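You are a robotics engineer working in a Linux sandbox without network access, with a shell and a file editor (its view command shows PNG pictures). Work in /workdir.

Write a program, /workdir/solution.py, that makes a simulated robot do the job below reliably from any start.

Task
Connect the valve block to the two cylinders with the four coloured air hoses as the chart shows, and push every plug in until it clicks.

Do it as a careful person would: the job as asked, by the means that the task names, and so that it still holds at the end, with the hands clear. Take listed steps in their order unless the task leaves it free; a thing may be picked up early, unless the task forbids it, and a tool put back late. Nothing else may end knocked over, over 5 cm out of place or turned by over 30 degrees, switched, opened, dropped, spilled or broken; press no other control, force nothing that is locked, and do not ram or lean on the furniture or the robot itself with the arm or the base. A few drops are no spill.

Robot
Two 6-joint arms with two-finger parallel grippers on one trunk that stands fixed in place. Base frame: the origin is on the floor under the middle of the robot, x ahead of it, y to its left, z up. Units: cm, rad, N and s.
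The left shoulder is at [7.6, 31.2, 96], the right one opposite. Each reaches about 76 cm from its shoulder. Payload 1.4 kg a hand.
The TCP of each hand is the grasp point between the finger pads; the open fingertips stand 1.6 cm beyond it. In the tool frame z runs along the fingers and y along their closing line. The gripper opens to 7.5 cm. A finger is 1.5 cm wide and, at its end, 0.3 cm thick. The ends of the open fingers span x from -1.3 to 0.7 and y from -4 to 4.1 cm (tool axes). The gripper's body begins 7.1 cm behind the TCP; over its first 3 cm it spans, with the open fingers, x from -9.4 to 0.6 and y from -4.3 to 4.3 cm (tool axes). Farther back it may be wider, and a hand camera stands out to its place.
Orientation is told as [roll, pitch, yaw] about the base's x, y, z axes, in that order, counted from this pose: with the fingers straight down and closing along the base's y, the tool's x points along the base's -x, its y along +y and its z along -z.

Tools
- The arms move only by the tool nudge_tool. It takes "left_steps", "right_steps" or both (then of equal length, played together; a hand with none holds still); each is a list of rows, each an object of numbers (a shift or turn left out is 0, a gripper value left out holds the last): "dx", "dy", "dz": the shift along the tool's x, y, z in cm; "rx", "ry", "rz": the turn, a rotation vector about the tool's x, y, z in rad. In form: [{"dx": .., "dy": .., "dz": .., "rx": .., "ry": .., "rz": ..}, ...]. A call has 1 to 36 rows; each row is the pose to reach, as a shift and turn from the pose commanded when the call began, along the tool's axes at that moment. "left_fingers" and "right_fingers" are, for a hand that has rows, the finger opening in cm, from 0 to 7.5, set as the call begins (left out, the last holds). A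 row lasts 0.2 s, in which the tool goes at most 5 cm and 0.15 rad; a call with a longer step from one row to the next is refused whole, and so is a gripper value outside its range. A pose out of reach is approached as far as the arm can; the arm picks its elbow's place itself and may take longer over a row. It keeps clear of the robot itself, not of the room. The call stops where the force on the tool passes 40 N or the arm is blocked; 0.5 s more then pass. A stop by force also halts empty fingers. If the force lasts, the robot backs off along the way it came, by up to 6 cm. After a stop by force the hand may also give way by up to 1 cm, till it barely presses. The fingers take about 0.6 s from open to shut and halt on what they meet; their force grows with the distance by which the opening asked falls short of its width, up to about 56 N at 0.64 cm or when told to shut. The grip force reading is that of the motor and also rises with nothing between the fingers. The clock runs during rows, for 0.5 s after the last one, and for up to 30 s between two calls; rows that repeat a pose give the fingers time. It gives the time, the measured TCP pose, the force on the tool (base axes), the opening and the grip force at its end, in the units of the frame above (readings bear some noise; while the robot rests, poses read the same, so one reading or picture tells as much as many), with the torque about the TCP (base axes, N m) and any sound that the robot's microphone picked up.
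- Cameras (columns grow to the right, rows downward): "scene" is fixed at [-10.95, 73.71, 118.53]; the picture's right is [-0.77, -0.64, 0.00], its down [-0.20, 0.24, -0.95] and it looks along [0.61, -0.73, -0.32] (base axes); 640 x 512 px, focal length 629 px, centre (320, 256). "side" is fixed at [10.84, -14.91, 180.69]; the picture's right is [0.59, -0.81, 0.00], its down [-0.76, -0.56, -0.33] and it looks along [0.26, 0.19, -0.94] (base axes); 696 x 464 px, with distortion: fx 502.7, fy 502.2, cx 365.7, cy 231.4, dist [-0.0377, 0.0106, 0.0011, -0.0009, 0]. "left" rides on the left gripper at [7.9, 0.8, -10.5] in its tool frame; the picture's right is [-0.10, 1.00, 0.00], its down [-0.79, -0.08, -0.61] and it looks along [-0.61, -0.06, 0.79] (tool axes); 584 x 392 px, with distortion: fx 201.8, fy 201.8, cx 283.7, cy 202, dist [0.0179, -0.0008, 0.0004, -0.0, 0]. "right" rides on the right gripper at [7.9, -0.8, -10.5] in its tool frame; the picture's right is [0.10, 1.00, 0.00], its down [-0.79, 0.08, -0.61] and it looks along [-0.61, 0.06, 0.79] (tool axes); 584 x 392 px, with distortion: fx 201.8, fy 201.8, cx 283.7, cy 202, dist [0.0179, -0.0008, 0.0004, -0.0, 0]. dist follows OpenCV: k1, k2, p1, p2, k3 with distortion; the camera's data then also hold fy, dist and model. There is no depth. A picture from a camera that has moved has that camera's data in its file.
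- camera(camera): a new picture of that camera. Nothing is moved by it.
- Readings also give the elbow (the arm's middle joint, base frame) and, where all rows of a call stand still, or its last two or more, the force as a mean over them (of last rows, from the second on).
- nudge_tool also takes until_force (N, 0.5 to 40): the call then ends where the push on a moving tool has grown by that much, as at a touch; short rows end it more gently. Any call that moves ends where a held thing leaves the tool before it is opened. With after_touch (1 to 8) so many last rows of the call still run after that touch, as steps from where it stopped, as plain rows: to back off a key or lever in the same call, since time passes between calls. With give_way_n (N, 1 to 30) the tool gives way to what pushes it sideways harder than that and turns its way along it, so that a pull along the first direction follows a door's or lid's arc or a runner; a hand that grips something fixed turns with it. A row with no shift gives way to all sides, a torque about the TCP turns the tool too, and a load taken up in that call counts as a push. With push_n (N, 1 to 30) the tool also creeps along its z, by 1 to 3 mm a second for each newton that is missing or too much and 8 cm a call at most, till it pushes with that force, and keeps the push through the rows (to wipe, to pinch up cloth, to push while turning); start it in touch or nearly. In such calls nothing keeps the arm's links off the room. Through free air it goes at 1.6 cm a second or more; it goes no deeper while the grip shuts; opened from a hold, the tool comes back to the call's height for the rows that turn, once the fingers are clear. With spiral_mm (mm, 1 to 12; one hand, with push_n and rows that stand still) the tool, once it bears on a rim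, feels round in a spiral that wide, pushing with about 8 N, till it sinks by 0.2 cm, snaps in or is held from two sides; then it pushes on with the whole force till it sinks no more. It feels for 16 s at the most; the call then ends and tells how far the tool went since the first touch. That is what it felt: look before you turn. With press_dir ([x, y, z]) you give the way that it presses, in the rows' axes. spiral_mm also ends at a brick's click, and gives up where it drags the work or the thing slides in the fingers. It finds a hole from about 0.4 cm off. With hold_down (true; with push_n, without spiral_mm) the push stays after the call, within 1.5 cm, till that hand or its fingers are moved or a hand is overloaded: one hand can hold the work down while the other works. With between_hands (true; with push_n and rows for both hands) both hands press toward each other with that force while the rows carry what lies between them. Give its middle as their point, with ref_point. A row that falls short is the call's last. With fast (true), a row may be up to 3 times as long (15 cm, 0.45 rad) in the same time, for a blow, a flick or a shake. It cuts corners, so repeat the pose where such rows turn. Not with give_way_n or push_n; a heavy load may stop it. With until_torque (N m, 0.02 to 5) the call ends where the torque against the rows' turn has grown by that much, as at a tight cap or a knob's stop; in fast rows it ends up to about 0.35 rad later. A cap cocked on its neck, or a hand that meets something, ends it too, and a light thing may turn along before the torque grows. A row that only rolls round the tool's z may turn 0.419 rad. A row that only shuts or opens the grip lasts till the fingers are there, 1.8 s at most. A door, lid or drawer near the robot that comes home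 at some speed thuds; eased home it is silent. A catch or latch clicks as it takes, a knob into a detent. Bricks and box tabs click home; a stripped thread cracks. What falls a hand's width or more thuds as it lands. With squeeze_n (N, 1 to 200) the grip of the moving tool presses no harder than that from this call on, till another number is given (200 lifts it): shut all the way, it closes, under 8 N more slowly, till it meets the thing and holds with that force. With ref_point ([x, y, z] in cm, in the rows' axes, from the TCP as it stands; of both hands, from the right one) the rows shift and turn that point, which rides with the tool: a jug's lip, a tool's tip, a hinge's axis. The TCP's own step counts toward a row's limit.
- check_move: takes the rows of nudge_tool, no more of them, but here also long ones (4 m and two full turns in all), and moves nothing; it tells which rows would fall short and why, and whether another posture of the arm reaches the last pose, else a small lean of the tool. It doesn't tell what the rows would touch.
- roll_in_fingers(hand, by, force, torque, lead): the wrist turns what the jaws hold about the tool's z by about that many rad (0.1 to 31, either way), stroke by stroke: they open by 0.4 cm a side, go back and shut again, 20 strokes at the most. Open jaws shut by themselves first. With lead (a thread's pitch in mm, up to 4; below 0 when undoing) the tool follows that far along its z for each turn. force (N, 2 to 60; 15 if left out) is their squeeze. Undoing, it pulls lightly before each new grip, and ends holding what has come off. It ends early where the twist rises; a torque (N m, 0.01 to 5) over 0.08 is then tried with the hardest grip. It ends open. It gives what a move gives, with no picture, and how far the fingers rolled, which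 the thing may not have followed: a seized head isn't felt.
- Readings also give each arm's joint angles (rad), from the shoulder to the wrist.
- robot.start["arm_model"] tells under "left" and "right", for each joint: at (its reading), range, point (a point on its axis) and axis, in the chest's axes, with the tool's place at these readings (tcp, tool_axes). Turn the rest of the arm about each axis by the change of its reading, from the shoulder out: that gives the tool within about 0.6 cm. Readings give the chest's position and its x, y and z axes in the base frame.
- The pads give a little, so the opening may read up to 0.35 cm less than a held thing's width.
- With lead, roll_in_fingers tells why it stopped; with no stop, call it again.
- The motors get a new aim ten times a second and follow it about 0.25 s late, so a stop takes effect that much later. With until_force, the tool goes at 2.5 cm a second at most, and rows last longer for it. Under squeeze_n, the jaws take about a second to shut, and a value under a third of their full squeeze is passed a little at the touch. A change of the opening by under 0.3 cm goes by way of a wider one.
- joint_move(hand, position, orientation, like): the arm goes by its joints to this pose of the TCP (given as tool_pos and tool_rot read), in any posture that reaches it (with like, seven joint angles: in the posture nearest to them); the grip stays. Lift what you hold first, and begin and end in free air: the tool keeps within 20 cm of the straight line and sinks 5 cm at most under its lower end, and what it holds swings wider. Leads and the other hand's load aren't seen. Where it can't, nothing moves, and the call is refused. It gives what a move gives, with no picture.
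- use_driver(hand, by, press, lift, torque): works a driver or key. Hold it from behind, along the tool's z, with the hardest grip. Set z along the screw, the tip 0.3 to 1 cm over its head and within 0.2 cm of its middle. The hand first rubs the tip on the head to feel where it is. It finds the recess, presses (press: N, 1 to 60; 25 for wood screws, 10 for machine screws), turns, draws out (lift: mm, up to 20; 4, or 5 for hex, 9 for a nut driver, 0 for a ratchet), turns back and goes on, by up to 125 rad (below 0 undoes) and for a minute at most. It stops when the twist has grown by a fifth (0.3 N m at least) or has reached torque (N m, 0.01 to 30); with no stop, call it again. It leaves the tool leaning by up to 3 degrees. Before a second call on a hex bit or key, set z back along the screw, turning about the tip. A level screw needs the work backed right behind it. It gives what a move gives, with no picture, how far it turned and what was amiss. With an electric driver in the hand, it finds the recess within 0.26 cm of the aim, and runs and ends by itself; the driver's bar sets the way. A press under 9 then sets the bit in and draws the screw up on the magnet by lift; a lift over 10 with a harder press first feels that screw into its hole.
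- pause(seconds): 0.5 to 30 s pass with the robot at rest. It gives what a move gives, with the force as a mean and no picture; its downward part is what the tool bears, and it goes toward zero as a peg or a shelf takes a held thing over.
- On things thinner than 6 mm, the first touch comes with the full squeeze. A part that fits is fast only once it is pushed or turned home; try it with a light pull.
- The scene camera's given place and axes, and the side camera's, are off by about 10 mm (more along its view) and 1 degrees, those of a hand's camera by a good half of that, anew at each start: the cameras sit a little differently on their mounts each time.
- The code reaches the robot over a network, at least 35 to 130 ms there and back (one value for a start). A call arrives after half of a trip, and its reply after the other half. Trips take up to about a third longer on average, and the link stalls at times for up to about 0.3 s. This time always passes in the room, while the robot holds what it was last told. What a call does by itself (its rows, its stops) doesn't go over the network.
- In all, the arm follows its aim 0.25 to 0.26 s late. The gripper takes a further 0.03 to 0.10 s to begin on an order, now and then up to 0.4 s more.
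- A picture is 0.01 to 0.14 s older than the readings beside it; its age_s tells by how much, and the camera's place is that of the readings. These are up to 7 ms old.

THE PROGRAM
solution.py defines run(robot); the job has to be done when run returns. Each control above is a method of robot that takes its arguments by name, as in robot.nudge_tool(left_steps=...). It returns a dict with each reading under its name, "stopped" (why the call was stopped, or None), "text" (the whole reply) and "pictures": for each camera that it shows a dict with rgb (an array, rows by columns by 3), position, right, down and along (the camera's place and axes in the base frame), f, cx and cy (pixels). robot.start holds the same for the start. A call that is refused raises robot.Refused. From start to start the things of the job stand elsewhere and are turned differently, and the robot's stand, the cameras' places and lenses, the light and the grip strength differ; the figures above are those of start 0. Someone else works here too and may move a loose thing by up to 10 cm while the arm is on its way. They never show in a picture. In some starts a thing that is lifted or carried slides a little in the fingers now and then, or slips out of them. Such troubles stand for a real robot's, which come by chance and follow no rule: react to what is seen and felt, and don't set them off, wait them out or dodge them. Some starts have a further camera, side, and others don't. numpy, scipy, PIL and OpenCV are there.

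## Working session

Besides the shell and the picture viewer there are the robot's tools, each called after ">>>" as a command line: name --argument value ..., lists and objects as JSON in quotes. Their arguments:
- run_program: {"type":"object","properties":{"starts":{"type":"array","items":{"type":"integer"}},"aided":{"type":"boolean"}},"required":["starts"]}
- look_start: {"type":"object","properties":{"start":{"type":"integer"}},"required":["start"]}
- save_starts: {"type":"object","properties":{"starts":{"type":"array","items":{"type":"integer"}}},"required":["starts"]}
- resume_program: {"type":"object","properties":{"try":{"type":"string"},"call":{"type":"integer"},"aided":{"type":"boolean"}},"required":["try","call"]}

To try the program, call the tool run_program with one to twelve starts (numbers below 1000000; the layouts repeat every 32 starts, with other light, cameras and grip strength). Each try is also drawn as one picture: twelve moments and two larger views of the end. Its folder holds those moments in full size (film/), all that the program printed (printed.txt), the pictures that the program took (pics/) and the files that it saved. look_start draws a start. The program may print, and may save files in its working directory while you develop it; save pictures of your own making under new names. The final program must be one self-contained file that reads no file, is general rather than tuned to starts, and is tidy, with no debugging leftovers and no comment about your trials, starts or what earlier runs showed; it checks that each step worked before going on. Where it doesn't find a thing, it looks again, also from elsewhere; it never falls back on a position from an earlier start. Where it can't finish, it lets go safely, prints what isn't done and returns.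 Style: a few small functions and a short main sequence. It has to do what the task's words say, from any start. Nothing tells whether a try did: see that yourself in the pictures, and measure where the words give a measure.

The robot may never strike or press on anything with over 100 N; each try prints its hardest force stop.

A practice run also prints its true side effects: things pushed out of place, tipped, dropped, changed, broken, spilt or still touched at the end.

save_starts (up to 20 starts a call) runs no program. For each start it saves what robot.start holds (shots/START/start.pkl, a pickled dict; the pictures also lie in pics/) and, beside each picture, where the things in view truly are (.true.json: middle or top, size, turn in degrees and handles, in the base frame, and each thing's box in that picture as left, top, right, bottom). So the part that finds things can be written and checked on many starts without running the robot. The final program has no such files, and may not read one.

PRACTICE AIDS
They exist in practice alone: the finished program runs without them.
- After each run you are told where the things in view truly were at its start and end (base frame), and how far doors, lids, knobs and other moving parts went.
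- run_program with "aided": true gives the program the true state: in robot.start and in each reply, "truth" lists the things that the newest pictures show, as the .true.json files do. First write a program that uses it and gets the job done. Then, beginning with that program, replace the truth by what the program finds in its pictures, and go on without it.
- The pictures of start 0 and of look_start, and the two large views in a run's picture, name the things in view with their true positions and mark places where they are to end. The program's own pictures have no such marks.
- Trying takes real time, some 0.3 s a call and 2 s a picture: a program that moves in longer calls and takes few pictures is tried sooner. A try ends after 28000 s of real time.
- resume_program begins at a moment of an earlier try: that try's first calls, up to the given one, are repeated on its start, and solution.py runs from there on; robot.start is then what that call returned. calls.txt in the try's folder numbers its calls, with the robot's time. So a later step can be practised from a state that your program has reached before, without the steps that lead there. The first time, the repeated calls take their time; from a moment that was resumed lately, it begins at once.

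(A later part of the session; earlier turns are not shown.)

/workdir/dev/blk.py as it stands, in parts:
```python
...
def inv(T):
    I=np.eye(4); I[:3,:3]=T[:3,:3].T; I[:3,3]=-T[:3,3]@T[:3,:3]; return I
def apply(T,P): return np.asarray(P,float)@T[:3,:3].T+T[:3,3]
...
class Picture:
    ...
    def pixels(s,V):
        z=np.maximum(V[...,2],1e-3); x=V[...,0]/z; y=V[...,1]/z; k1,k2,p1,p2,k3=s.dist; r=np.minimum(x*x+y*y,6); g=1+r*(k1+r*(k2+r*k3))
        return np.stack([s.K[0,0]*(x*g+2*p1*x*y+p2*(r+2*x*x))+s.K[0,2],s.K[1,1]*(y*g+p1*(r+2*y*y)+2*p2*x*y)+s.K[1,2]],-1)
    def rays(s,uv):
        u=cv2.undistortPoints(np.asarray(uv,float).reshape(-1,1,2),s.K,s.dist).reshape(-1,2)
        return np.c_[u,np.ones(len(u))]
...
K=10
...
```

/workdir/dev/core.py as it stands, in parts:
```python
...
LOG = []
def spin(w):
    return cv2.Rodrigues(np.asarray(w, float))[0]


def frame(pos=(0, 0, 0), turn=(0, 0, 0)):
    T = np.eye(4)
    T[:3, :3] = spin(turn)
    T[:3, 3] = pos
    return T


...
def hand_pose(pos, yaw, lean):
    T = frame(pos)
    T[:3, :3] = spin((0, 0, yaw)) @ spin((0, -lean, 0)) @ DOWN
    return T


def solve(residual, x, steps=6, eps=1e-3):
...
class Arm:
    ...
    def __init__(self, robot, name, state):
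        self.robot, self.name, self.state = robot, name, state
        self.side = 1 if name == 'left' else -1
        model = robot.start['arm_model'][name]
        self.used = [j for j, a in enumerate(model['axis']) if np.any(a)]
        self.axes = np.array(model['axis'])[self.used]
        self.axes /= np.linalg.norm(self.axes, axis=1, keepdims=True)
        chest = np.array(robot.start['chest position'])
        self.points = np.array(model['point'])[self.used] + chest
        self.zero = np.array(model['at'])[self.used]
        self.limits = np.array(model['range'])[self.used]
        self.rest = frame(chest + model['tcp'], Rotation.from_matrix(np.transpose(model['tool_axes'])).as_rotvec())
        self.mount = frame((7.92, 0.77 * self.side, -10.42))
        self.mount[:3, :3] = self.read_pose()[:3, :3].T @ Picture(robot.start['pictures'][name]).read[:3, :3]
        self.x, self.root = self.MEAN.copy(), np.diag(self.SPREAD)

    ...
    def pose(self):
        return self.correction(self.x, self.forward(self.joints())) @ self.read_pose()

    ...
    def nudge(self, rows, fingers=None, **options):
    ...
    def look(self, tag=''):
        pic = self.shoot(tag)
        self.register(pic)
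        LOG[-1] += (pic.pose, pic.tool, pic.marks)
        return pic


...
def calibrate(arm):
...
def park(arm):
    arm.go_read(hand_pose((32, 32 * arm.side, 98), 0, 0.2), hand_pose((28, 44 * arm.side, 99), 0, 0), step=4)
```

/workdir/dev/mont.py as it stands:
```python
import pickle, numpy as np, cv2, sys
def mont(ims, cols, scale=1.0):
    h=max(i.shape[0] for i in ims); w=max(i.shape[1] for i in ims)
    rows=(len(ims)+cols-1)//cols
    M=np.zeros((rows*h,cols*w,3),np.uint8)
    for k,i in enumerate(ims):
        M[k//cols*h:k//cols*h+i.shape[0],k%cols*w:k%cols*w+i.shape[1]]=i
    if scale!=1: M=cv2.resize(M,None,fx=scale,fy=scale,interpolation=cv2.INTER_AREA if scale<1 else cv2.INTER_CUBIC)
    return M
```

View /workdir/dev/out/z.png

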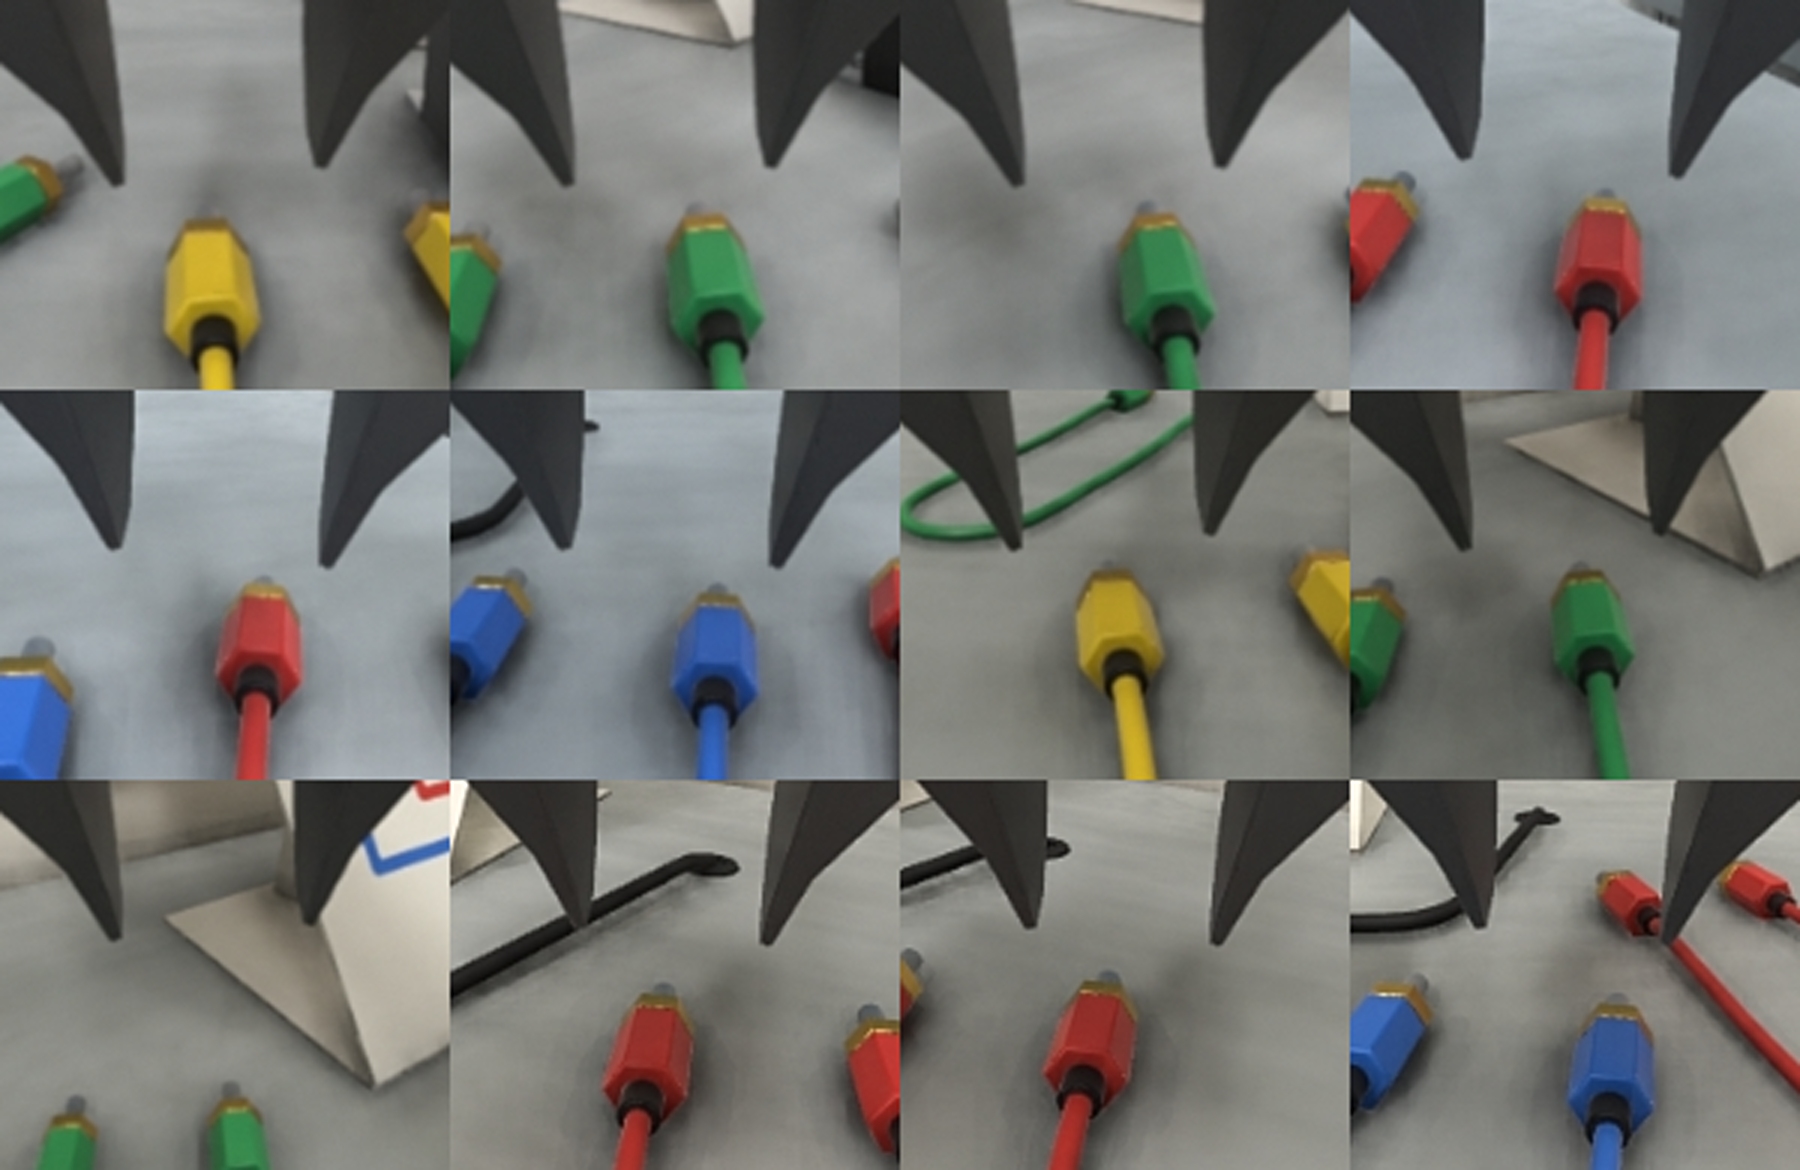

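View /workdir/dev/out/z2.png

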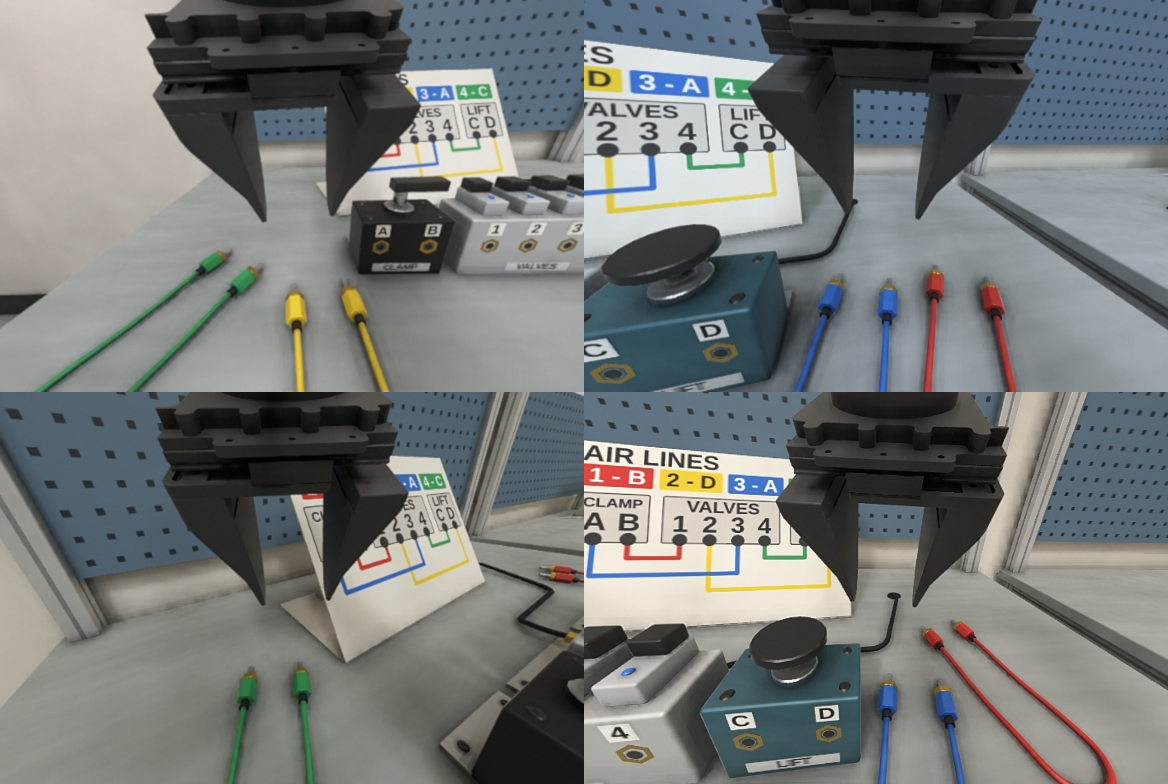

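```bash
cd /workdir/dev
cat > plug.py <<'E'
from core import *
HUES = {'red': (1, 14), 'yellow': (49, 9), 'green': (140, 25), 'blue': (221, 13), 'brass': (38, 14)}
GEO = dict(R=1.04, L=2.4, nutR=1.04, nutL=0.55, bootR=0.48, bootL=0.8, hose=0.33)


def colour_maps(pic):
    rgb = cv2.GaussianBlur(pic.rgb, (0, 0), 0.5)
    top, chroma = rgb.max(2), np.ptp(rgb, axis=2)
    hue = cv2.cvtColor(rgb, cv2.COLOR_RGB2HSV)[..., 0]
    vivid = np.clip((chroma / (top + 0.08) - 0.36) / 0.1, 0, 1)
    near = np.ones((5, 5), np.uint8)
    pic.maps = {}
    for name, (middle, width) in HUES.items():
        like = np.clip((width - abs((hue - middle + 180) % 360 - 180)) / 4 + 0.5, 0, 1)
        peak = cv2.dilate(like * vivid * chroma, near)
        pic.maps[name] = like * np.clip((chroma / np.maximum(peak, 0.1) - 0.5) * 2 + 0.5, 0, 1) * np.clip(peak / 0.1 - 0.5, 0, 1)
    pic.dark = np.clip((0.5 - top) / 0.15, 0, 1) * np.clip((0.2 - chroma) / 0.08, 0, 1)
    pic.hue = hue


def prism(radius, back, front, sides):
    a = np.arange(sides) * 2 * np.pi / sides
    return np.array([(x, radius * np.cos(t), radius * np.sin(t)) for x in (back, front) for t in a])


def parts(g=GEO):
    h = g['L'] / 2
    return [prism(g['nutR'], h, h + g['nutL'], 6), prism(g['R'], -h, h, 6), prism(g['bootR'], -h - g['bootL'], -h, 10), prism(g['hose'], -h - g['bootL'] - 1.2, -h - g['bootL'], 8)]


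PARTS = parts()


def cover(corners, pixels):
    hull = corners[cv2.convexHull(corners.astype(np.float32), returnPoints=False)[:, 0]]
    edge = np.roll(hull, -1, axis=0) - hull
    normal = edge[:, ::-1] * [1, -1] / (np.linalg.norm(edge, axis=1, keepdims=True) + 1e-9)
    outside = (normal @ pixels.T - (normal * hull).sum(1)[:, None]).max(0)
    return np.clip(0.5 - outside / 2, 0, 1)


def render(pic, T, pixels, P=PARTS):
    """Shares of nut, body, boot and hose in each pixel, for a plug at T in the camera's frame."""
    shares = np.array([cover(pic.pixels(apply(T, part)), pixels) for part in P])
    free = np.ones(len(pixels))
    for k in (3, 2, 1, 0) if T[:3, 0] @ T[:3, 3] > 0 else (0, 1, 2, 3):
        shares[k] = np.minimum(shares[k], free)
        free -= shares[k]
    return shares


def plug_pose(x):
    T = frame(x[:3])
    T[:3, :3] = spin((0, 0, x[3])) @ spin((0, -x[4], 0)) @ spin((x[5], 0, 0))
    return T


def window(pic, T, reach=2.9):
    u, v = pic.pixels(T[:3, 3])
    r = reach * pic.K[0, 0] * np.linalg.norm(T[:3, 3]) / T[2, 3] ** 2
    U, V = np.meshgrid(np.arange(max(0, int(u - r)), min(pic.rgb.shape[1], int(u + r) + 1)), np.arange(max(0, int(v - r)), min(pic.rgb.shape[0], int(v + r) + 1)))
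    keep = (U - u) ** 2 + (V - v) ** 2 < r * r
    return np.c_[U[keep], V[keep]]


def misfit(pic, colour, T, px, P=PARTS):
    nut, body, boot, hose = render(pic, T, px, P)
    at = (px[:, 1], px[:, 0])
    own, brass, dark = pic.maps[colour][at], pic.maps['brass'][at], pic.dark[at]
    if colour == 'yellow':
        return np.r_[nut + body + hose - np.maximum(own, brass), 0.7 * boot * (1 - dark), 0.3 * nut * (own - brass + 0.5).clip(0, 1)]
    return np.r_[body + hose - own, 0.7 * boot * (1 - dark), 0.7 * (nut - brass)]
E
cat > t6.py <<'E'
from plug import *
from mont import mont
import pickle
np.set_printoptions(precision=2,suppress=True,linewidth=200)
S=[]
for s,offs in ((10,{'left':(46.69,-1.8),'right':(47.91,-3)}),(11,{'left':(47.75,7.99),'right':(46.35,7.52)})):
    L=pickle.load(open(f'../runs/006_start{s}/log.pkl','rb'))
    for e in L:
        if e[0]=='cam' and e[4] in('low','high'):
            p=Picture(e[2]['pictures'][e[1]]); p.pose=e[5]; colour_maps(p); T=e[3]['truth']
            for t in T:
                if 'hose' in t['name']:
                    for c in t['corners']:
                        if c[2]<74.8: continue
                        col=t['name'].split()[0]; q=min((u for u in T if u['name']==col+' plug'),key=lambda u:np.linalg.norm(np.subtract(u['centre'],c)))['centre']
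                        x=np.r_[np.array(q)-[*offs[e[1]],74],np.arctan2(q[1]-c[1],q[0]-c[0]),0,0]; C=inv(p.pose)@plug_pose(x); uv=p.pixels(C[:3,3])
                        if C[2,3]>5 and np.linalg.norm(C[:3,3])<27 and 30<uv[0]<550 and 25<uv[1]<165:
                            m=p.maps[col]; px=window(p,C,2.6); w=cv2.erode(m,np.ones((7,7)))[px[:,1],px[:,0]]
                            if w.sum()<5: continue
                            d=p.pose[:3,:3]@p.rays((px*w[:,None]).sum(0)/w.sum())[0]; x0=x.copy(); x[:3]=p.pose[:3,3]+d*(0.9-p.pose[2,3])/d[2]
                            S.append([p,col,x,x0,s,e[1],e[4]])
print(len(S))
def fit(p,col,x,P,sz):
    px=window(p,inv(p.pose)@plug_pose(x),2.6); sig=np.array([1,1,sz,.3,.02,.02]); m=x.copy(); m[2]=.9; m[4:]=0
    z,_=solve(lambda z:np.r_[misfit(p,col,inv(p.pose)@plug_pose(m+z*sig),px,P),z],(x-m)/sig,10,1e-2)
    return m+z*sig,px
g=dict(GEO)
for it in range(4):
    for k in S: k[2],px=fit(k[0],k[1],k[2],parts(g),.5); k[7:]=[px]
    keys=list(g)[1:]
    def res(v): return np.concatenate([misfit(k[0],k[1],inv(k[0].pose)@plug_pose(k[2]),k[7],parts({**g,**dict(zip(keys,v))})) for k in S])
    v,_=solve(res,np.array([g[k] for k in keys]),3,1e-2); g.update(zip(keys,v)); print({k:round(v,2) for k,v in g.items()})
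ims=[]
for k in S:
    p,col,x,x0=k[:4]; C=inv(p.pose)@plug_pose(x); r=misfit(p,col,C,k[7],parts(g)); a=render(p,C,k[7],parts(g))[:2].sum()
    if k[6]=='low' or len(ims)%3==0: print(k[4:7],col,x[:3],(x-x0)[:2],'yaw err %.1f'%np.degrees(x[3]-x0[3]),'err %.2f'%((r**2).sum()/a), 'hue',np.percentile(p.hue[k[7][:,1],k[7][:,0]][render(p,C,k[7],parts(g))[0]>.9],[20,50,80]).round() if k[6]=='low' else '',np.percentile(p.hue[k[7][:,1],k[7][:,0]][render(p,C,k[7],parts(g))[1]>.9],[10,50,90]).round())
    u,v=p.pixels(C[:3,3]); K_=6; A=np.array([[K_,0,120-u*K_],[0,K_,120-v*K_]]); im=cv2.warpAffine((p.rgb[...,::-1]*140).clip(0,255).astype(np.uint8),A,(240,240),flags=cv2.INTER_CUBIC)
    for P in parts(g): cv2.polylines(im,[cv2.convexHull((p.pixels(apply(C,P))*K_+A[:,2]).round().astype(np.int32))],True,(255,255,255),1)
    ims.append(im[::-1,::-1])
cv2.imwrite('out/z.png',mont(ims[::max(1,len(ims)//21)][:21],7))
E
python3 t6.py
```

```text
61
{'R': 1.04, 'L': np.float64(2.39), 'nutR': np.float64(0.99), 'nutL': np.float64(0.62), 'bootR': np.float64(0.48), 'bootL': np.float64(0.77), 'hose': np.float64(0.31)}
{'R': 1.04, 'L': np.float64(2.38), 'nutR': np.float64(0.96), 'nutL': np.float64(0.67), 'bootR': np.float64(0.48), 'bootL': np.float64(0.77), 'hose': np.float64(0.31)}
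{'R': 1.04, 'L': np.float64(2.39), 'nutR': np.float64(0.94), 'nutL': np.float64(0.7), 'bootR': np.float64(0.49), 'bootL': np.float64(0.76), 'hose': np.float64(0.31)}
{'R': 1.04, 'L': np.float64(2.39), 'nutR': np.float64(0.94), 'nutL': np.float64(0.71), 'bootR': np.float64(0.49), 'bootL': np.float64(0.76), 'hose': np.float64(0.31)}
[10, 'left', 'high'] yellow [-5.01 29.14 -0.05] [-1.52  0.24] yaw err -0.5 err 0.05 hue  [47. 49. 50.]
[10, 'left', 'low'] yellow [-5.09 29.14  0.32] [-1.6   0.24] yaw err -0.5 err 0.05 hue [41. 41. 43.] [46. 47. 48.]
[10, 'left', 'low'] yellow [-4.76 22.83  0.59] [-1.97  0.13] yaw err 0.4 err 0.04 hue [38. 39. 40.] [46. 47. 48.]
[10, 'left', 'high'] yellow [-5.33 28.75  0.32] [-1.84 -0.15] yaw err -0.2 err 0.03 hue  [48. 48. 49.]
[10, 'left', 'low'] yellow [-5.39 28.77  0.5 ] [-1.9  -0.13] yaw err 2.5 err 0.35 hue [39. 40. 41.] [47. 48. 48.]
[10, 'left', 'low'] green [-1.28 35.41  0.28] [-1.59  0.41] yaw err -1.5 err 0.08 hue [40. 44. 54.] [135. 139. 142.]
[10, 'left', 'low'] green [ 2.   40.97  0.39] [-1.51  0.67] yaw err -0.3 err 0.05 hue [41. 44. 51.] [139. 140. 141.]
[10, 'left', 'high'] green [ 1.86 40.91  0.27] [-1.65  0.61] yaw err 1.1 err 0.07 hue  [136. 140. 141.]
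[10, 'left', 'low'] green [-1.56 35.14  0.4 ] [-1.87  0.14] yaw err 0.3 err 0.06 hue [39. 41. 46.] [136. 139. 141.]
[10, 'left', 'low'] green [ 1.92 40.47  0.26] [-1.59  0.17] yaw err -0.8 err 0.09 hue [40. 45. 55.] [135. 139. 141.]
[10, 'right', 'high'] red [  2.99 -43.24   0.04] [-0.4  -0.94] yaw err -1.4 err 0.05 hue  [1. 1. 2.]
[10, 'right', 'low'] red [  2.96 -43.14   0.36] [-0.43 -0.84] yaw err -1.0 err 0.06 hue [34. 37. 38.] [1. 2. 2.]
[10, 'right', 'low'] red [  6.11 -37.51   0.18] [-0.18 -0.71] yaw err -2.2 err 0.04 hue [31. 36. 38.] [1. 2. 2.]
[10, 'right', 'low'] blue [  5.11 -31.    -0.09] [ 0.12 -0.3 ] yaw err -2.3 err 0.04 hue [40. 41. 43.] [218. 219. 220.]
[10, 'right', 'high'] red [  2.96 -43.17   0.14] [-0.43 -0.87] yaw err -0.1 err 0.04 hue  [1. 2. 2.]
[10, 'right', 'high'] blue [  6.35 -25.17  -0.24] [-0.24 -0.47] yaw err -0.8 err 0.03 hue  [219. 219. 220.]
[10, 'right', 'low'] red [  2.88 -43.29   0.4 ] [-0.51 -0.99] yaw err -0.1 err 0.04 hue [35. 37. 39.] [1. 2. 2.]
[10, 'right', 'low'] red [  5.73 -37.58   0.44] [-0.56 -0.78] yaw err -1.0 err 0.06 hue [34. 37. 37.] [1. 2. 3.]
[10, 'right', 'low'] blue [  4.59 -31.43   0.19] [-0.4  -0.73] yaw err -0.7 err 0.04 hue [38. 39. 42.] [218. 219. 221.]
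[10, 'right', 'low'] blue [  6.62 -25.05  -0.01] [ 0.03 -0.35] yaw err -2.4 err 0.04 hue [40. 41. 42.] [219. 220. 220.]
[10, 'right', 'high'] blue [  6.32 -25.33  -0.05] [-0.27 -0.63] yaw err -0.5 err 0.04 hue  [219. 219. 220.]
[10, 'right', 'low'] red [  2.9  -43.47   0.38] [-0.49 -1.17] yaw err 0.1 err 0.06 hue [34. 36. 39.] [1. 2. 3.]
[10, 'right', 'low'] red [  5.66 -37.67   0.44] [-0.63 -0.87] yaw err -0.6 err 0.15 hue [28. 30. 33.] [1. 2. 3.]
[10, 'right', 'low'] blue [  4.48 -31.59   0.28] [-0.51 -0.89] yaw err 0.4 err 0.07 hue [37. 39. 40.] [219. 220. 223.]
[10, 'right', 'low'] blue [  6.3  -25.44   0.2 ] [-0.29 -0.74] yaw err -0.4 err 0.05 hue [36. 39. 40.] [219. 219. 221.]
[10, 'right', 'high'] blue [  6.21 -25.49   0.01] [-0.38 -0.79] yaw err 0.7 err 0.05 hue  [219. 219. 221.]
[11, 'left', 'low'] yellow [-3.63 31.18  0.25] [-0.38  0.07] yaw err 2.1 err 0.06 hue [41. 42. 43.] [46. 47. 47.]
[11, 'left', 'high'] green [19.17 29.02 -0.03] [-0.58  0.31] yaw err 0.1 err 0.07 hue  [136. 139. 140.]
[11, 'left', 'low'] green [19.22 28.66  0.05] [-0.53 -0.05] yaw err -0.6 err 0.08 hue [49. 55. 64.] [133. 139. 141.]
[11, 'left', 'low'] green [21.79 34.59  0.1 ] [-0.46  0.18] yaw err -0.8 err 0.05 hue [42. 45. 48.] [136. 140. 141.]
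[11, 'left', 'high'] green [19.19 29.09  0.04] [-0.56  0.38] yaw err 0.2 err 0.07 hue  [136. 139. 141.]
[11, 'left', 'low'] green [19.28 28.97 -0.03] [-0.47  0.26] yaw err 0.4 err 0.07 hue [44. 47. 60.] [136. 139. 140.]
[11, 'left', 'low'] green [21.9  34.79 -0.1 ] [-0.35  0.38] yaw err -1.6 err 0.06 hue [44. 47. 55.] [137. 139. 141.]
[11, 'right', 'low'] red [ 14.82 -32.2   -0.14] [-1.93 -0.28] yaw err -0.7 err 0.04 hue [33. 38. 42.] [2. 2. 3.]
[11, 'right', 'low'] red [ 16.41 -38.41  -0.09] [-1.94 -0.49] yaw err -0.3 err 0.04 hue [34. 38. 42.] [1. 2. 2.]
[11, 'right', 'low'] blue [  6.52 -24.23  -7.12] [0.47 5.59] yaw err 11.3 err 0.77 hue [ 40. 108. 193.] [ 40. 219. 220.]
[11, 'right', 'low'] blue [  4.94 -23.28  -0.03] [-2.31  0.54] yaw err 4.7 err 0.05 hue [39. 40. 41.] [218. 220. 220.]
[11, 'right', 'low'] red [ 16.54 -38.16  -0.06] [-1.81 -0.24] yaw err -1.4 err 0.04 hue [32. 38. 41.] [1. 2. 3.]
[11, 'right', 'high'] blue [  4.19 -30.28   0.01] [-1.86 -0.46] yaw err -1.6 err 0.05 hue  [219. 220. 221.]
[11, 'right', 'low'] blue [  4.13 -30.38   0.17] [-1.92 -0.56] yaw err -1.8 err 0.05 hue [39. 42. 43.] [219. 220. 223.]
[11, 'right', 'low'] blue [  5.4  -24.07   0.14] [-1.85 -0.25] yaw err -0.5 err 0.05 hue [33. 36. 41.] [219. 220. 220.]
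[11, 'right', 'high'] blue [  5.31 -24.23   0.1 ] [-1.94 -0.41] yaw err 1.0 err 0.05 hue  [219. 219. 220.]
```

View /workdir/dev/out/z.png

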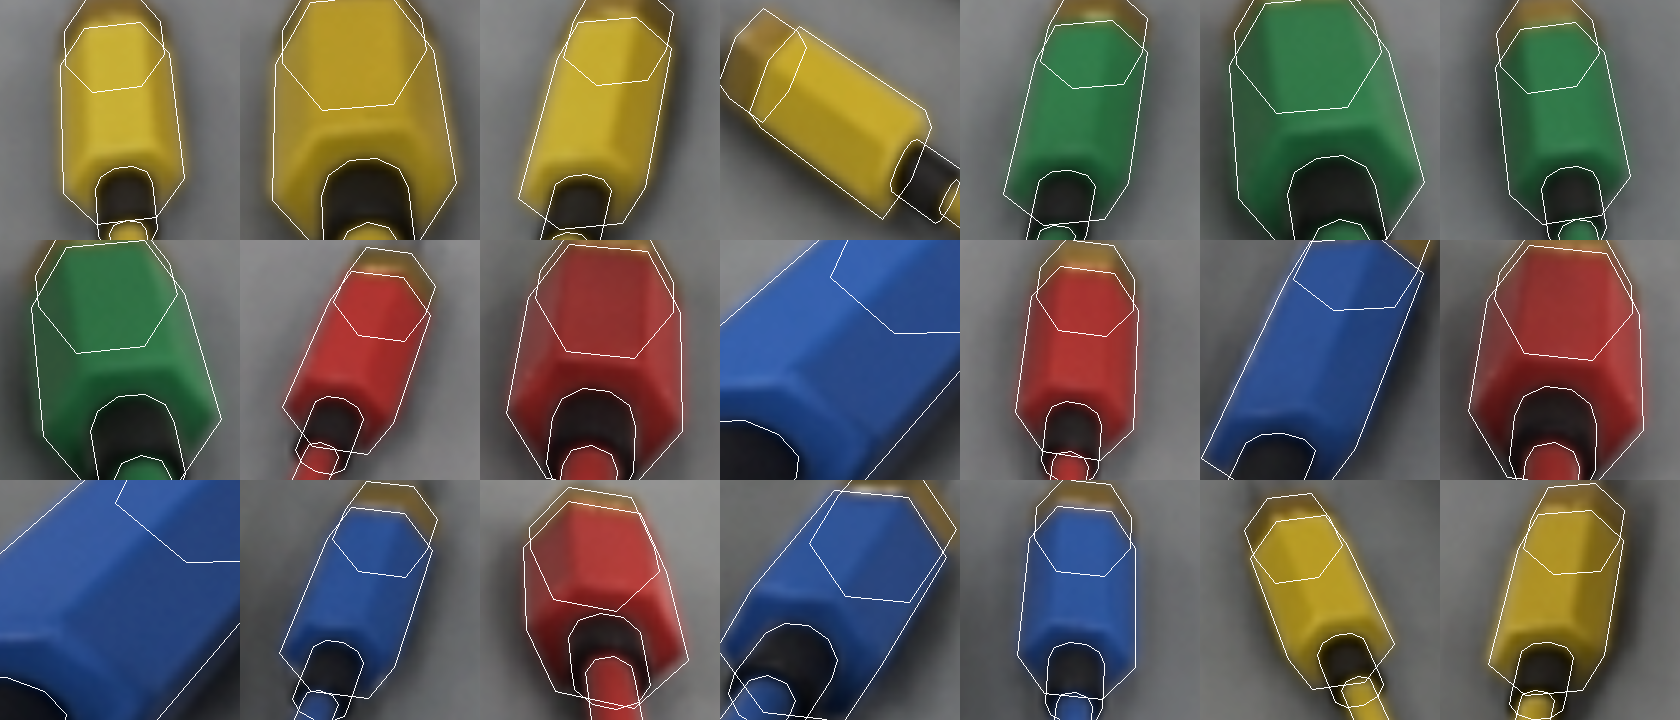

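```bash
cd /workdir/dev; python3 - <<'E'
src=open('t6.py').read().split("g=dict(GEO)")[0]
exec(src)
g=dict(GEO); g.update(nutR=.97,nutL=.65,hose=.31,bootL=.77)
from collections import defaultdict
G=defaultdict(list)
for k in S:
    k[2],px=fit(k[0],k[1],k[2],parts(g),.5); C=inv(k[0].pose)@plug_pose(k[2])
    if (misfit(k[0],k[1],C,px,parts(g))**2).sum()/render(k[0],C,px,parts(g))[:2].sum()<0.1: G[k[4],k[5],k[1],tuple(k[3][:2].round())].append(k)
for key,ks in G.items():
    if len(ks)<3: continue
    A=np.zeros((3,3)); b=np.zeros(3)
    for k in ks:
        o=k[0].pose[:3,3]; d=k[2][:3]-o; d/=np.linalg.norm(d); M=np.eye(3)-np.outer(d,d); A+=M; b+=M@o
    P=np.linalg.solve(A,b)
    print(key[:3],P,[ (round(np.linalg.norm(P-k[0].pose[:3,3])),round(np.linalg.norm(P-k[0].pose[:3,3])/np.linalg.norm(k[2][:3]-k[0].pose[:3,3]),3).item()) for k in ks])
E
```

```text
61
(10, 'left', 'yellow') [-5.51 29.07  0.69] [(25, 0.965), (15, 0.963), (26, 0.967), (26, 0.985)]
(10, 'left', 'yellow') [-4.85 22.87  0.66] [(26, 0.978), (16, 0.995), (25, 0.965)]
(10, 'left', 'green') [-1.86 35.85  0.93] [(24, 0.961), (14, 0.943), (17, 0.955)]
(10, 'left', 'green') [ 1.44 41.04  0.84] [(25, 0.963), (15, 0.956), (25, 0.983), (15, 0.948)]
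(10, 'right', 'red') [  2.62 -42.96   0.64] [(25, 0.972), (16, 0.968), (26, 0.985), (17, 0.979), (21, 0.984)]
(10, 'right', 'red') [  5.6  -37.5    0.49] [(26, 0.972), (17, 0.964), (25, 0.976), (16, 0.985)]
(10, 'right', 'blue') [  4.21 -31.41   0.5 ] [(25, 0.973), (17, 0.95), (24, 0.969), (14, 0.965), (25, 0.981), (16, 0.977), (26, 0.982)]
(10, 'right', 'blue') [  5.87 -25.41   0.51] [(25, 0.967), (16, 0.957), (26, 0.973), (17, 0.971), (25, 0.978)]
(11, 'left', 'yellow') [-4.13 31.07  0.61] [(26, 0.966), (16, 0.959), (26, 0.969)]
(11, 'left', 'green') [18.7  29.19  0.62] [(26, 0.967), (16, 0.954), (25, 0.972), (24, 0.968)]
(11, 'left', 'green') [21.53 34.77  0.29] [(18, 0.982), (26, 0.978), (25, 0.978)]
(11, 'right', 'blue') [  4.97 -24.16   0.51] [(25, 0.946), (17, 0.967), (26, 0.978)]
(11, 'right', 'red') [ 16.25 -38.37   0.14] [(17, 0.986), (26, 0.982), (16, 0.977)]
```

```bash
cd /workdir/dev; sed -i "s/^GEO = .*/GEO = dict(R=1.01, L=2.32, nutR=0.94, nutL=0.63, bootR=0.47, bootL=0.75, hose=0.3)/" plug.py; cat >> plug.py <<'E'


def fit_plug(pic, colour, start, mean, spread, to_camera, steps=8):
    px = window(pic, to_camera @ plug_pose(start), 2.7)
    z, _ = solve(lambda z: np.r_[misfit(pic, colour, to_camera @ plug_pose(mean + z * spread), px), z], (start - mean) / spread, steps, 1e-2)
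    x = mean + z * spread
    T = to_camera @ plug_pose(x)
    return (misfit(pic, colour, T, px) ** 2).sum() / max(render(pic, T, px)[:2].sum(), 1), x


def find_plugs(pic, colour, z0=0.6):
    if not hasattr(pic, 'maps'):
        colour_maps(pic)
    depth = cv2.distanceTransform((pic.maps[colour] > 0.5).astype(np.uint8), cv2.DIST_L2, 5)
    v, u = np.nonzero((depth >= cv2.dilate(depth, np.ones((5, 5)))) & (depth > 2.2))
    if not len(u):
        return []
    rays = pic.rays(np.c_[u, v]) @ pic.pose[:3, :3].T
    reach = (z0 - pic.pose[2, 3]) / np.minimum(rays[:, 2], -1e-3)
    spots, radius = pic.pose[:3, 3] + rays * reach[:, None], depth[v, u] * reach / pic.K[0, 0]
    found, tried, to_camera = [], [], inv(pic.pose)
    for i in np.argsort(-radius):
        if not 0.55 < radius[i] < 2.2 or reach[i] > 45 or any(np.linalg.norm(spots[i] - s) < 1.8 for s in tried):
            continue
        tried.append(spots[i])
        px = window(pic, to_camera @ frame(spots[i]), 2.7)
        guesses = [np.r_[spots[i], yaw, 0, 0] for yaw in np.radians(np.arange(-180, 180, 20))]
        guesses.sort(key=lambda g: (misfit(pic, colour, to_camera @ plug_pose(g), px) ** 2).sum())
        found.append(min((fit_plug(pic, colour, g, g, np.array([1, 1, 0.3, 0.4, 0.05, 0.1]), to_camera) for g in guesses[:2]), key=lambda f: f[0]))
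    return sorted(found, key=lambda f: f[0])
E
cat > ../solution.py <<'E'
import sys; sys.path.insert(0,'/workdir/dev')
from plug import *
import pickle
np.set_printoptions(precision=2,suppress=True,linewidth=200)
def show(A,tag,r):
    T=A.pose(); print(tag,T[:3,3],'F',A.get('force'),'w',A.get('grip_width'),A.get('grasp_force'),r['stopped'],{k:v for k,v in r.items() if not k.startswith(('left_','right_','chest','truth','text','pictures','stopped','left j','right j'))})
def truth(A,col):
    print([ (t['centre'],t.get('yaw'),t.get('tilt')) for t in A.state['truth'] if t['name']==col+' plug'])
def film(A,tag):
    LOG.append(('fix',tag,A.robot.camera(camera='scene')['pictures']['scene']['rgb'],A.robot.camera(camera='side')['pictures']['side']['rgb']))
def pick(A,col,near,lean=0.55):
    x=np.array(near,float)
    for back,up in ((5,12),(1.5,3.5)):
        d=np.array([np.cos(x[3]),np.sin(x[3]),0]); A.go(hand_pose(x[:3]-back*d+[0,0,up],x[3],lean),fingers=4.2)
        pic=A.look('hover'); F=find_plugs(pic,col); print([(round(e,2),p) for e,p in F]); e,x=min(F,key=lambda f:np.linalg.norm(f[1][:2]-x[:2]))
    d=np.array([np.cos(x[3]),np.sin(x[3]),0]); P=x[:3]-0.5*d
    show(A,'above',A.go(hand_pose(P+[0,0,2],x[3],lean)))
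    show(A,'down',A.go(hand_pose(P+[0,0,0.75],x[3],lean),step=0.5)); A.look('down')
    show(A,'shut',A.nudge([np.zeros(6)]*3,fingers=0)); A.look('shut')
    held=inv(A.pose())@plug_pose(x); 
    show(A,'lift',A.go(hand_pose(P+[0,0,6],x[3],lean))); truth(A,col)
    return lean
def inhand(A,col,lean):
    pic=A.look('held'); colour_maps(pic)
    to=inv(A.eye())@inv(hand_pose((0,0,0),0,lean)); m=np.array([0.5,0,-0.7,0,0,np.pi/6])
    e,x=fit_plug(pic,col,m,m,np.array([.7,.15,.5,.03,.2,.1]),to,12); print('held',round(e,2),x[:3],np.degrees(x[3:]))
    return pic,inv(hand_pose((0,0,0),0,lean))@plug_pose(np.r_[x[:5],0])
def insert(A,col,port,lean):
    y=PORTS[port]
    A.go(hand_pose((-9,y,7),0,lean)); pic,H=inhand(A,col,lean); film(A,'carried')
    for dist in (5.5,4.0,4.0):
        goal=frame((-dist,y,PORT_Z))@inv(H); A.go(goal,step=1.5); pic,H=inhand(A,col,lean); print('plug at',gap(frame((0,y,PORT_Z)),pic.tool@H),pic.marks)
    d=H[:3,0]
    r=A.nudge([np.zeros(6)]*5,push_n=20,spiral_mm=4,press_dir=[float(v) for v in d]); show(A,'push',r); print(r['text'][-700:]); truth(A,col)
    pic,H=inhand(A,col,lean); print('plug at',gap(frame((0,y,PORT_Z)),pic.tool@H),pic.marks); film(A,'in')
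    show(A,'open',A.nudge([np.zeros(6)]*3,fingers=3.2))
    T=A.pose(); show(A,'away',A.go(frame((-1,0,4))@T,frame((-6,0,10))@T)); A.look('after'); truth(A,col); film(A,'after')
def run(robot):
    st=dict(robot.start); L,R=Arm(robot,'left',st),Arm(robot,'right',st)
    try:
        park(R); calibrate(L)
        lean=pick(L,'yellow',(-5,22.8,.6,.1,0,0)); insert(L,'yellow','2',lean)
    finally:
        pickle.dump(LOG,open('log.pkl','wb'))
E
```

```text
(no output)
```

>>> run_program --starts '[10]' --aided true

```text
start 10: the program ran to its end; ended at 64 s after 44 calls; force stops 0; side effects: none; picture: runs/007_start10/film.png
truly, at the start (base frame, cm): red air hose middle [42.2, -37.1, 74.4]; red plug middle [54.2, -39.8, 74.9], turned -27.0 degrees; red plug middle [51.3, -45.3, 74.9], turned -27.0 degrees; yellow air hose middle [31.7, 22.8, 74.4]; yellow plug middle [43.2, 27.1, 74.9], turned 8.0 degrees; yellow plug middle [43.9, 20.9, 74.9], turned 7.0 degrees; blue air hose middle [42.3, -27.4, 74.4]; blue plug middle [54.5, -27.7, 74.9], turned -17.0 degrees; blue plug middle [52.9, -33.7, 74.9], turned -14.0 degrees; green air hose middle [38.5, 42.1, 74.4]; green plug middle [50.2, 38.5, 74.9], turned -32.0 degrees; green plug middle [47.0, 33.2, 74.9], turned -30.0 degrees
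truly, at the end (base frame, cm): red air hose middle [42.2, -37.1, 74.4]; red plug middle [54.2, -39.8, 74.9], turned -27.0 degrees; red plug middle [51.3, -45.3, 74.9], turned -27.0 degrees; yellow air hose middle [31.1, 3.1, 74.4]; yellow plug middle [37.3, 15.8, 74.9], turned 73.0 degrees; yellow plug middle [44.8, 1.5, 74.9], turned 2.0 degrees; blue air hose middle [42.3, -27.4, 74.4]; blue plug middle [54.5, -27.7, 74.9], turned -17.0 degrees; blue plug middle [52.9, -33.7, 74.9], turned -14.0 degrees; green air hose middle [38.5, 42.1, 74.4]; green plug middle [50.2, 38.5, 74.9], turned -32.0 degrees; green plug middle [47.0, 33.2, 74.9], turned -30.0 degrees; air line chart middle [75.9, 0.4, 87.3], turned -79.0 degrees
left block 0.7921420931816101 True 25 [45.43 -3.13 -0.07]
[25, 20, 22, 20, 11, 21, 24] [-0.    0.01  0.02  0.  ]
[46.73 -1.81  0.    0.29] [-1.06  0.8   2.07  1.08  4.36] [-0.18  0.62  0.48]
[(np.float64(0.05), array([-5.12, 29.25,  0.23,  0.1 ,  0.01,  0.07])), (np.float64(0.22), array([-4.18, 22.92,  0.45, -3.06,  0.1 , -0.04]))]
[(np.float64(0.07), array([-5.19, 22.71,  0.77,  0.03, -0.09, -0.03])), (np.float64(0.13), array([-5.77, 28.89,  0.77,  0.08, -0.07, -0.01]))]
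above [-5.85 22.68  2.79] F [-0.2  0.6 -0.9] w 4.19 0.1 None {'time': 29.2}
down [-5.5  22.69  1.61] F [ 0.4 -0.2  0.9] w 4.19 0.0 None {'time': 30.4}
shut [-5.57 22.74  1.54] F [-0.4  0.6  0.6] w 1.91 59.8 None {'time': 32.1}
lift [-5.96 22.9   6.26] F [ 2.6 -1.4 -2.8] w 1.91 60.0 None {'time': 33.4}
[([43.2, 27.2, 75.0], -85.0, 90), ([43.3, 20.8, 79.6], 153.0, 88)]
held 0.25 [ 0.45  0.04 -0.66] [ 0.95  2.74 24.16]
held 0.44 [ 0.4   0.02 -0.57] [ 0.45  5.04 26.67]
plug at [-5.61 -0.06  0.1  -0.   -0.04 -0.01] 19
held 0.45 [ 0.49  0.03 -0.65] [ 0.85  3.88 27.83]
plug at [-4.04 -0.11 -0.08  0.    0.01  0.  ] 20
held 0.45 [ 0.46  0.03 -0.64] [ 0.93  3.67 28.19]
plug at [-4.1  -0.1  -0.09  0.    0.01 -0.  ] 20
push [-3.08  2.27  4.33] F [-7.4 -2.5  3.8] w 1.91 59.9 None {'time': 59.9, 'the left tool went since the first touch': [0.19, 0.12, -0.03]}
91
left_grasp_force: 59.9
left_joint angles: [0.684, 0.923, 0.0, 1.232, 0.733, 1.749, 0.508]
left_elbow: [23.87, 15.35, 112.02]
right_tool_pos: [28.07, -43.81, 99.16]
right_tool_rot: [-0.002, -0.009, -0.005]
right_force: [-0.8, -0.3, 0.0]
right_mean force: [-0.24, 0.23, -0.18]
right_ft_torque: [0.0, -0.04, 0.02]
right_grip_width: 7.52
right_grasp_force: 0.0
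right_joint angles: [-0.483, 0.094, 0.0, 1.679, 1.361, 1.567, -0.478]
right_elbow: [10.03, -32.2, 122.45]
left joints allow a turn about the tool's z of: [2.618, -1.571]
the left tool went since the first touch: [0.19, 0.12, -0.03]
chest position: [-0.03, -0.01, 96.02]
chest axes: [[1.0, 0.0, 0.0003], [0.0, 1.0, 0.0], [-0.0003, 0.0, 1.0]]
[([37.1, 15.9, 75.0], -41.0, 90), ([45.4, -0.1, 77.5], 164.0, 74)]
held 0.37 [ 0.51  0.02 -0.74] [ 0.94  1.53 18.64]
plug at [-3.31 -0.12 -0.8   0.06  0.25 -0.06] 19
open [-2.89  1.85  4.36] F [-9.7 -2.1  2.9] w 3.18 0.1 None {'time': 62.1}
away [-4.85  2.11 14.14] F [ 3.7 -2.5 -0.6] w 3.19 0.1 None {'time': 63.7}
[([37.3, 15.8, 74.9], 73.0, 90), ([44.8, 1.5, 74.9], 2.0, 90)]
```

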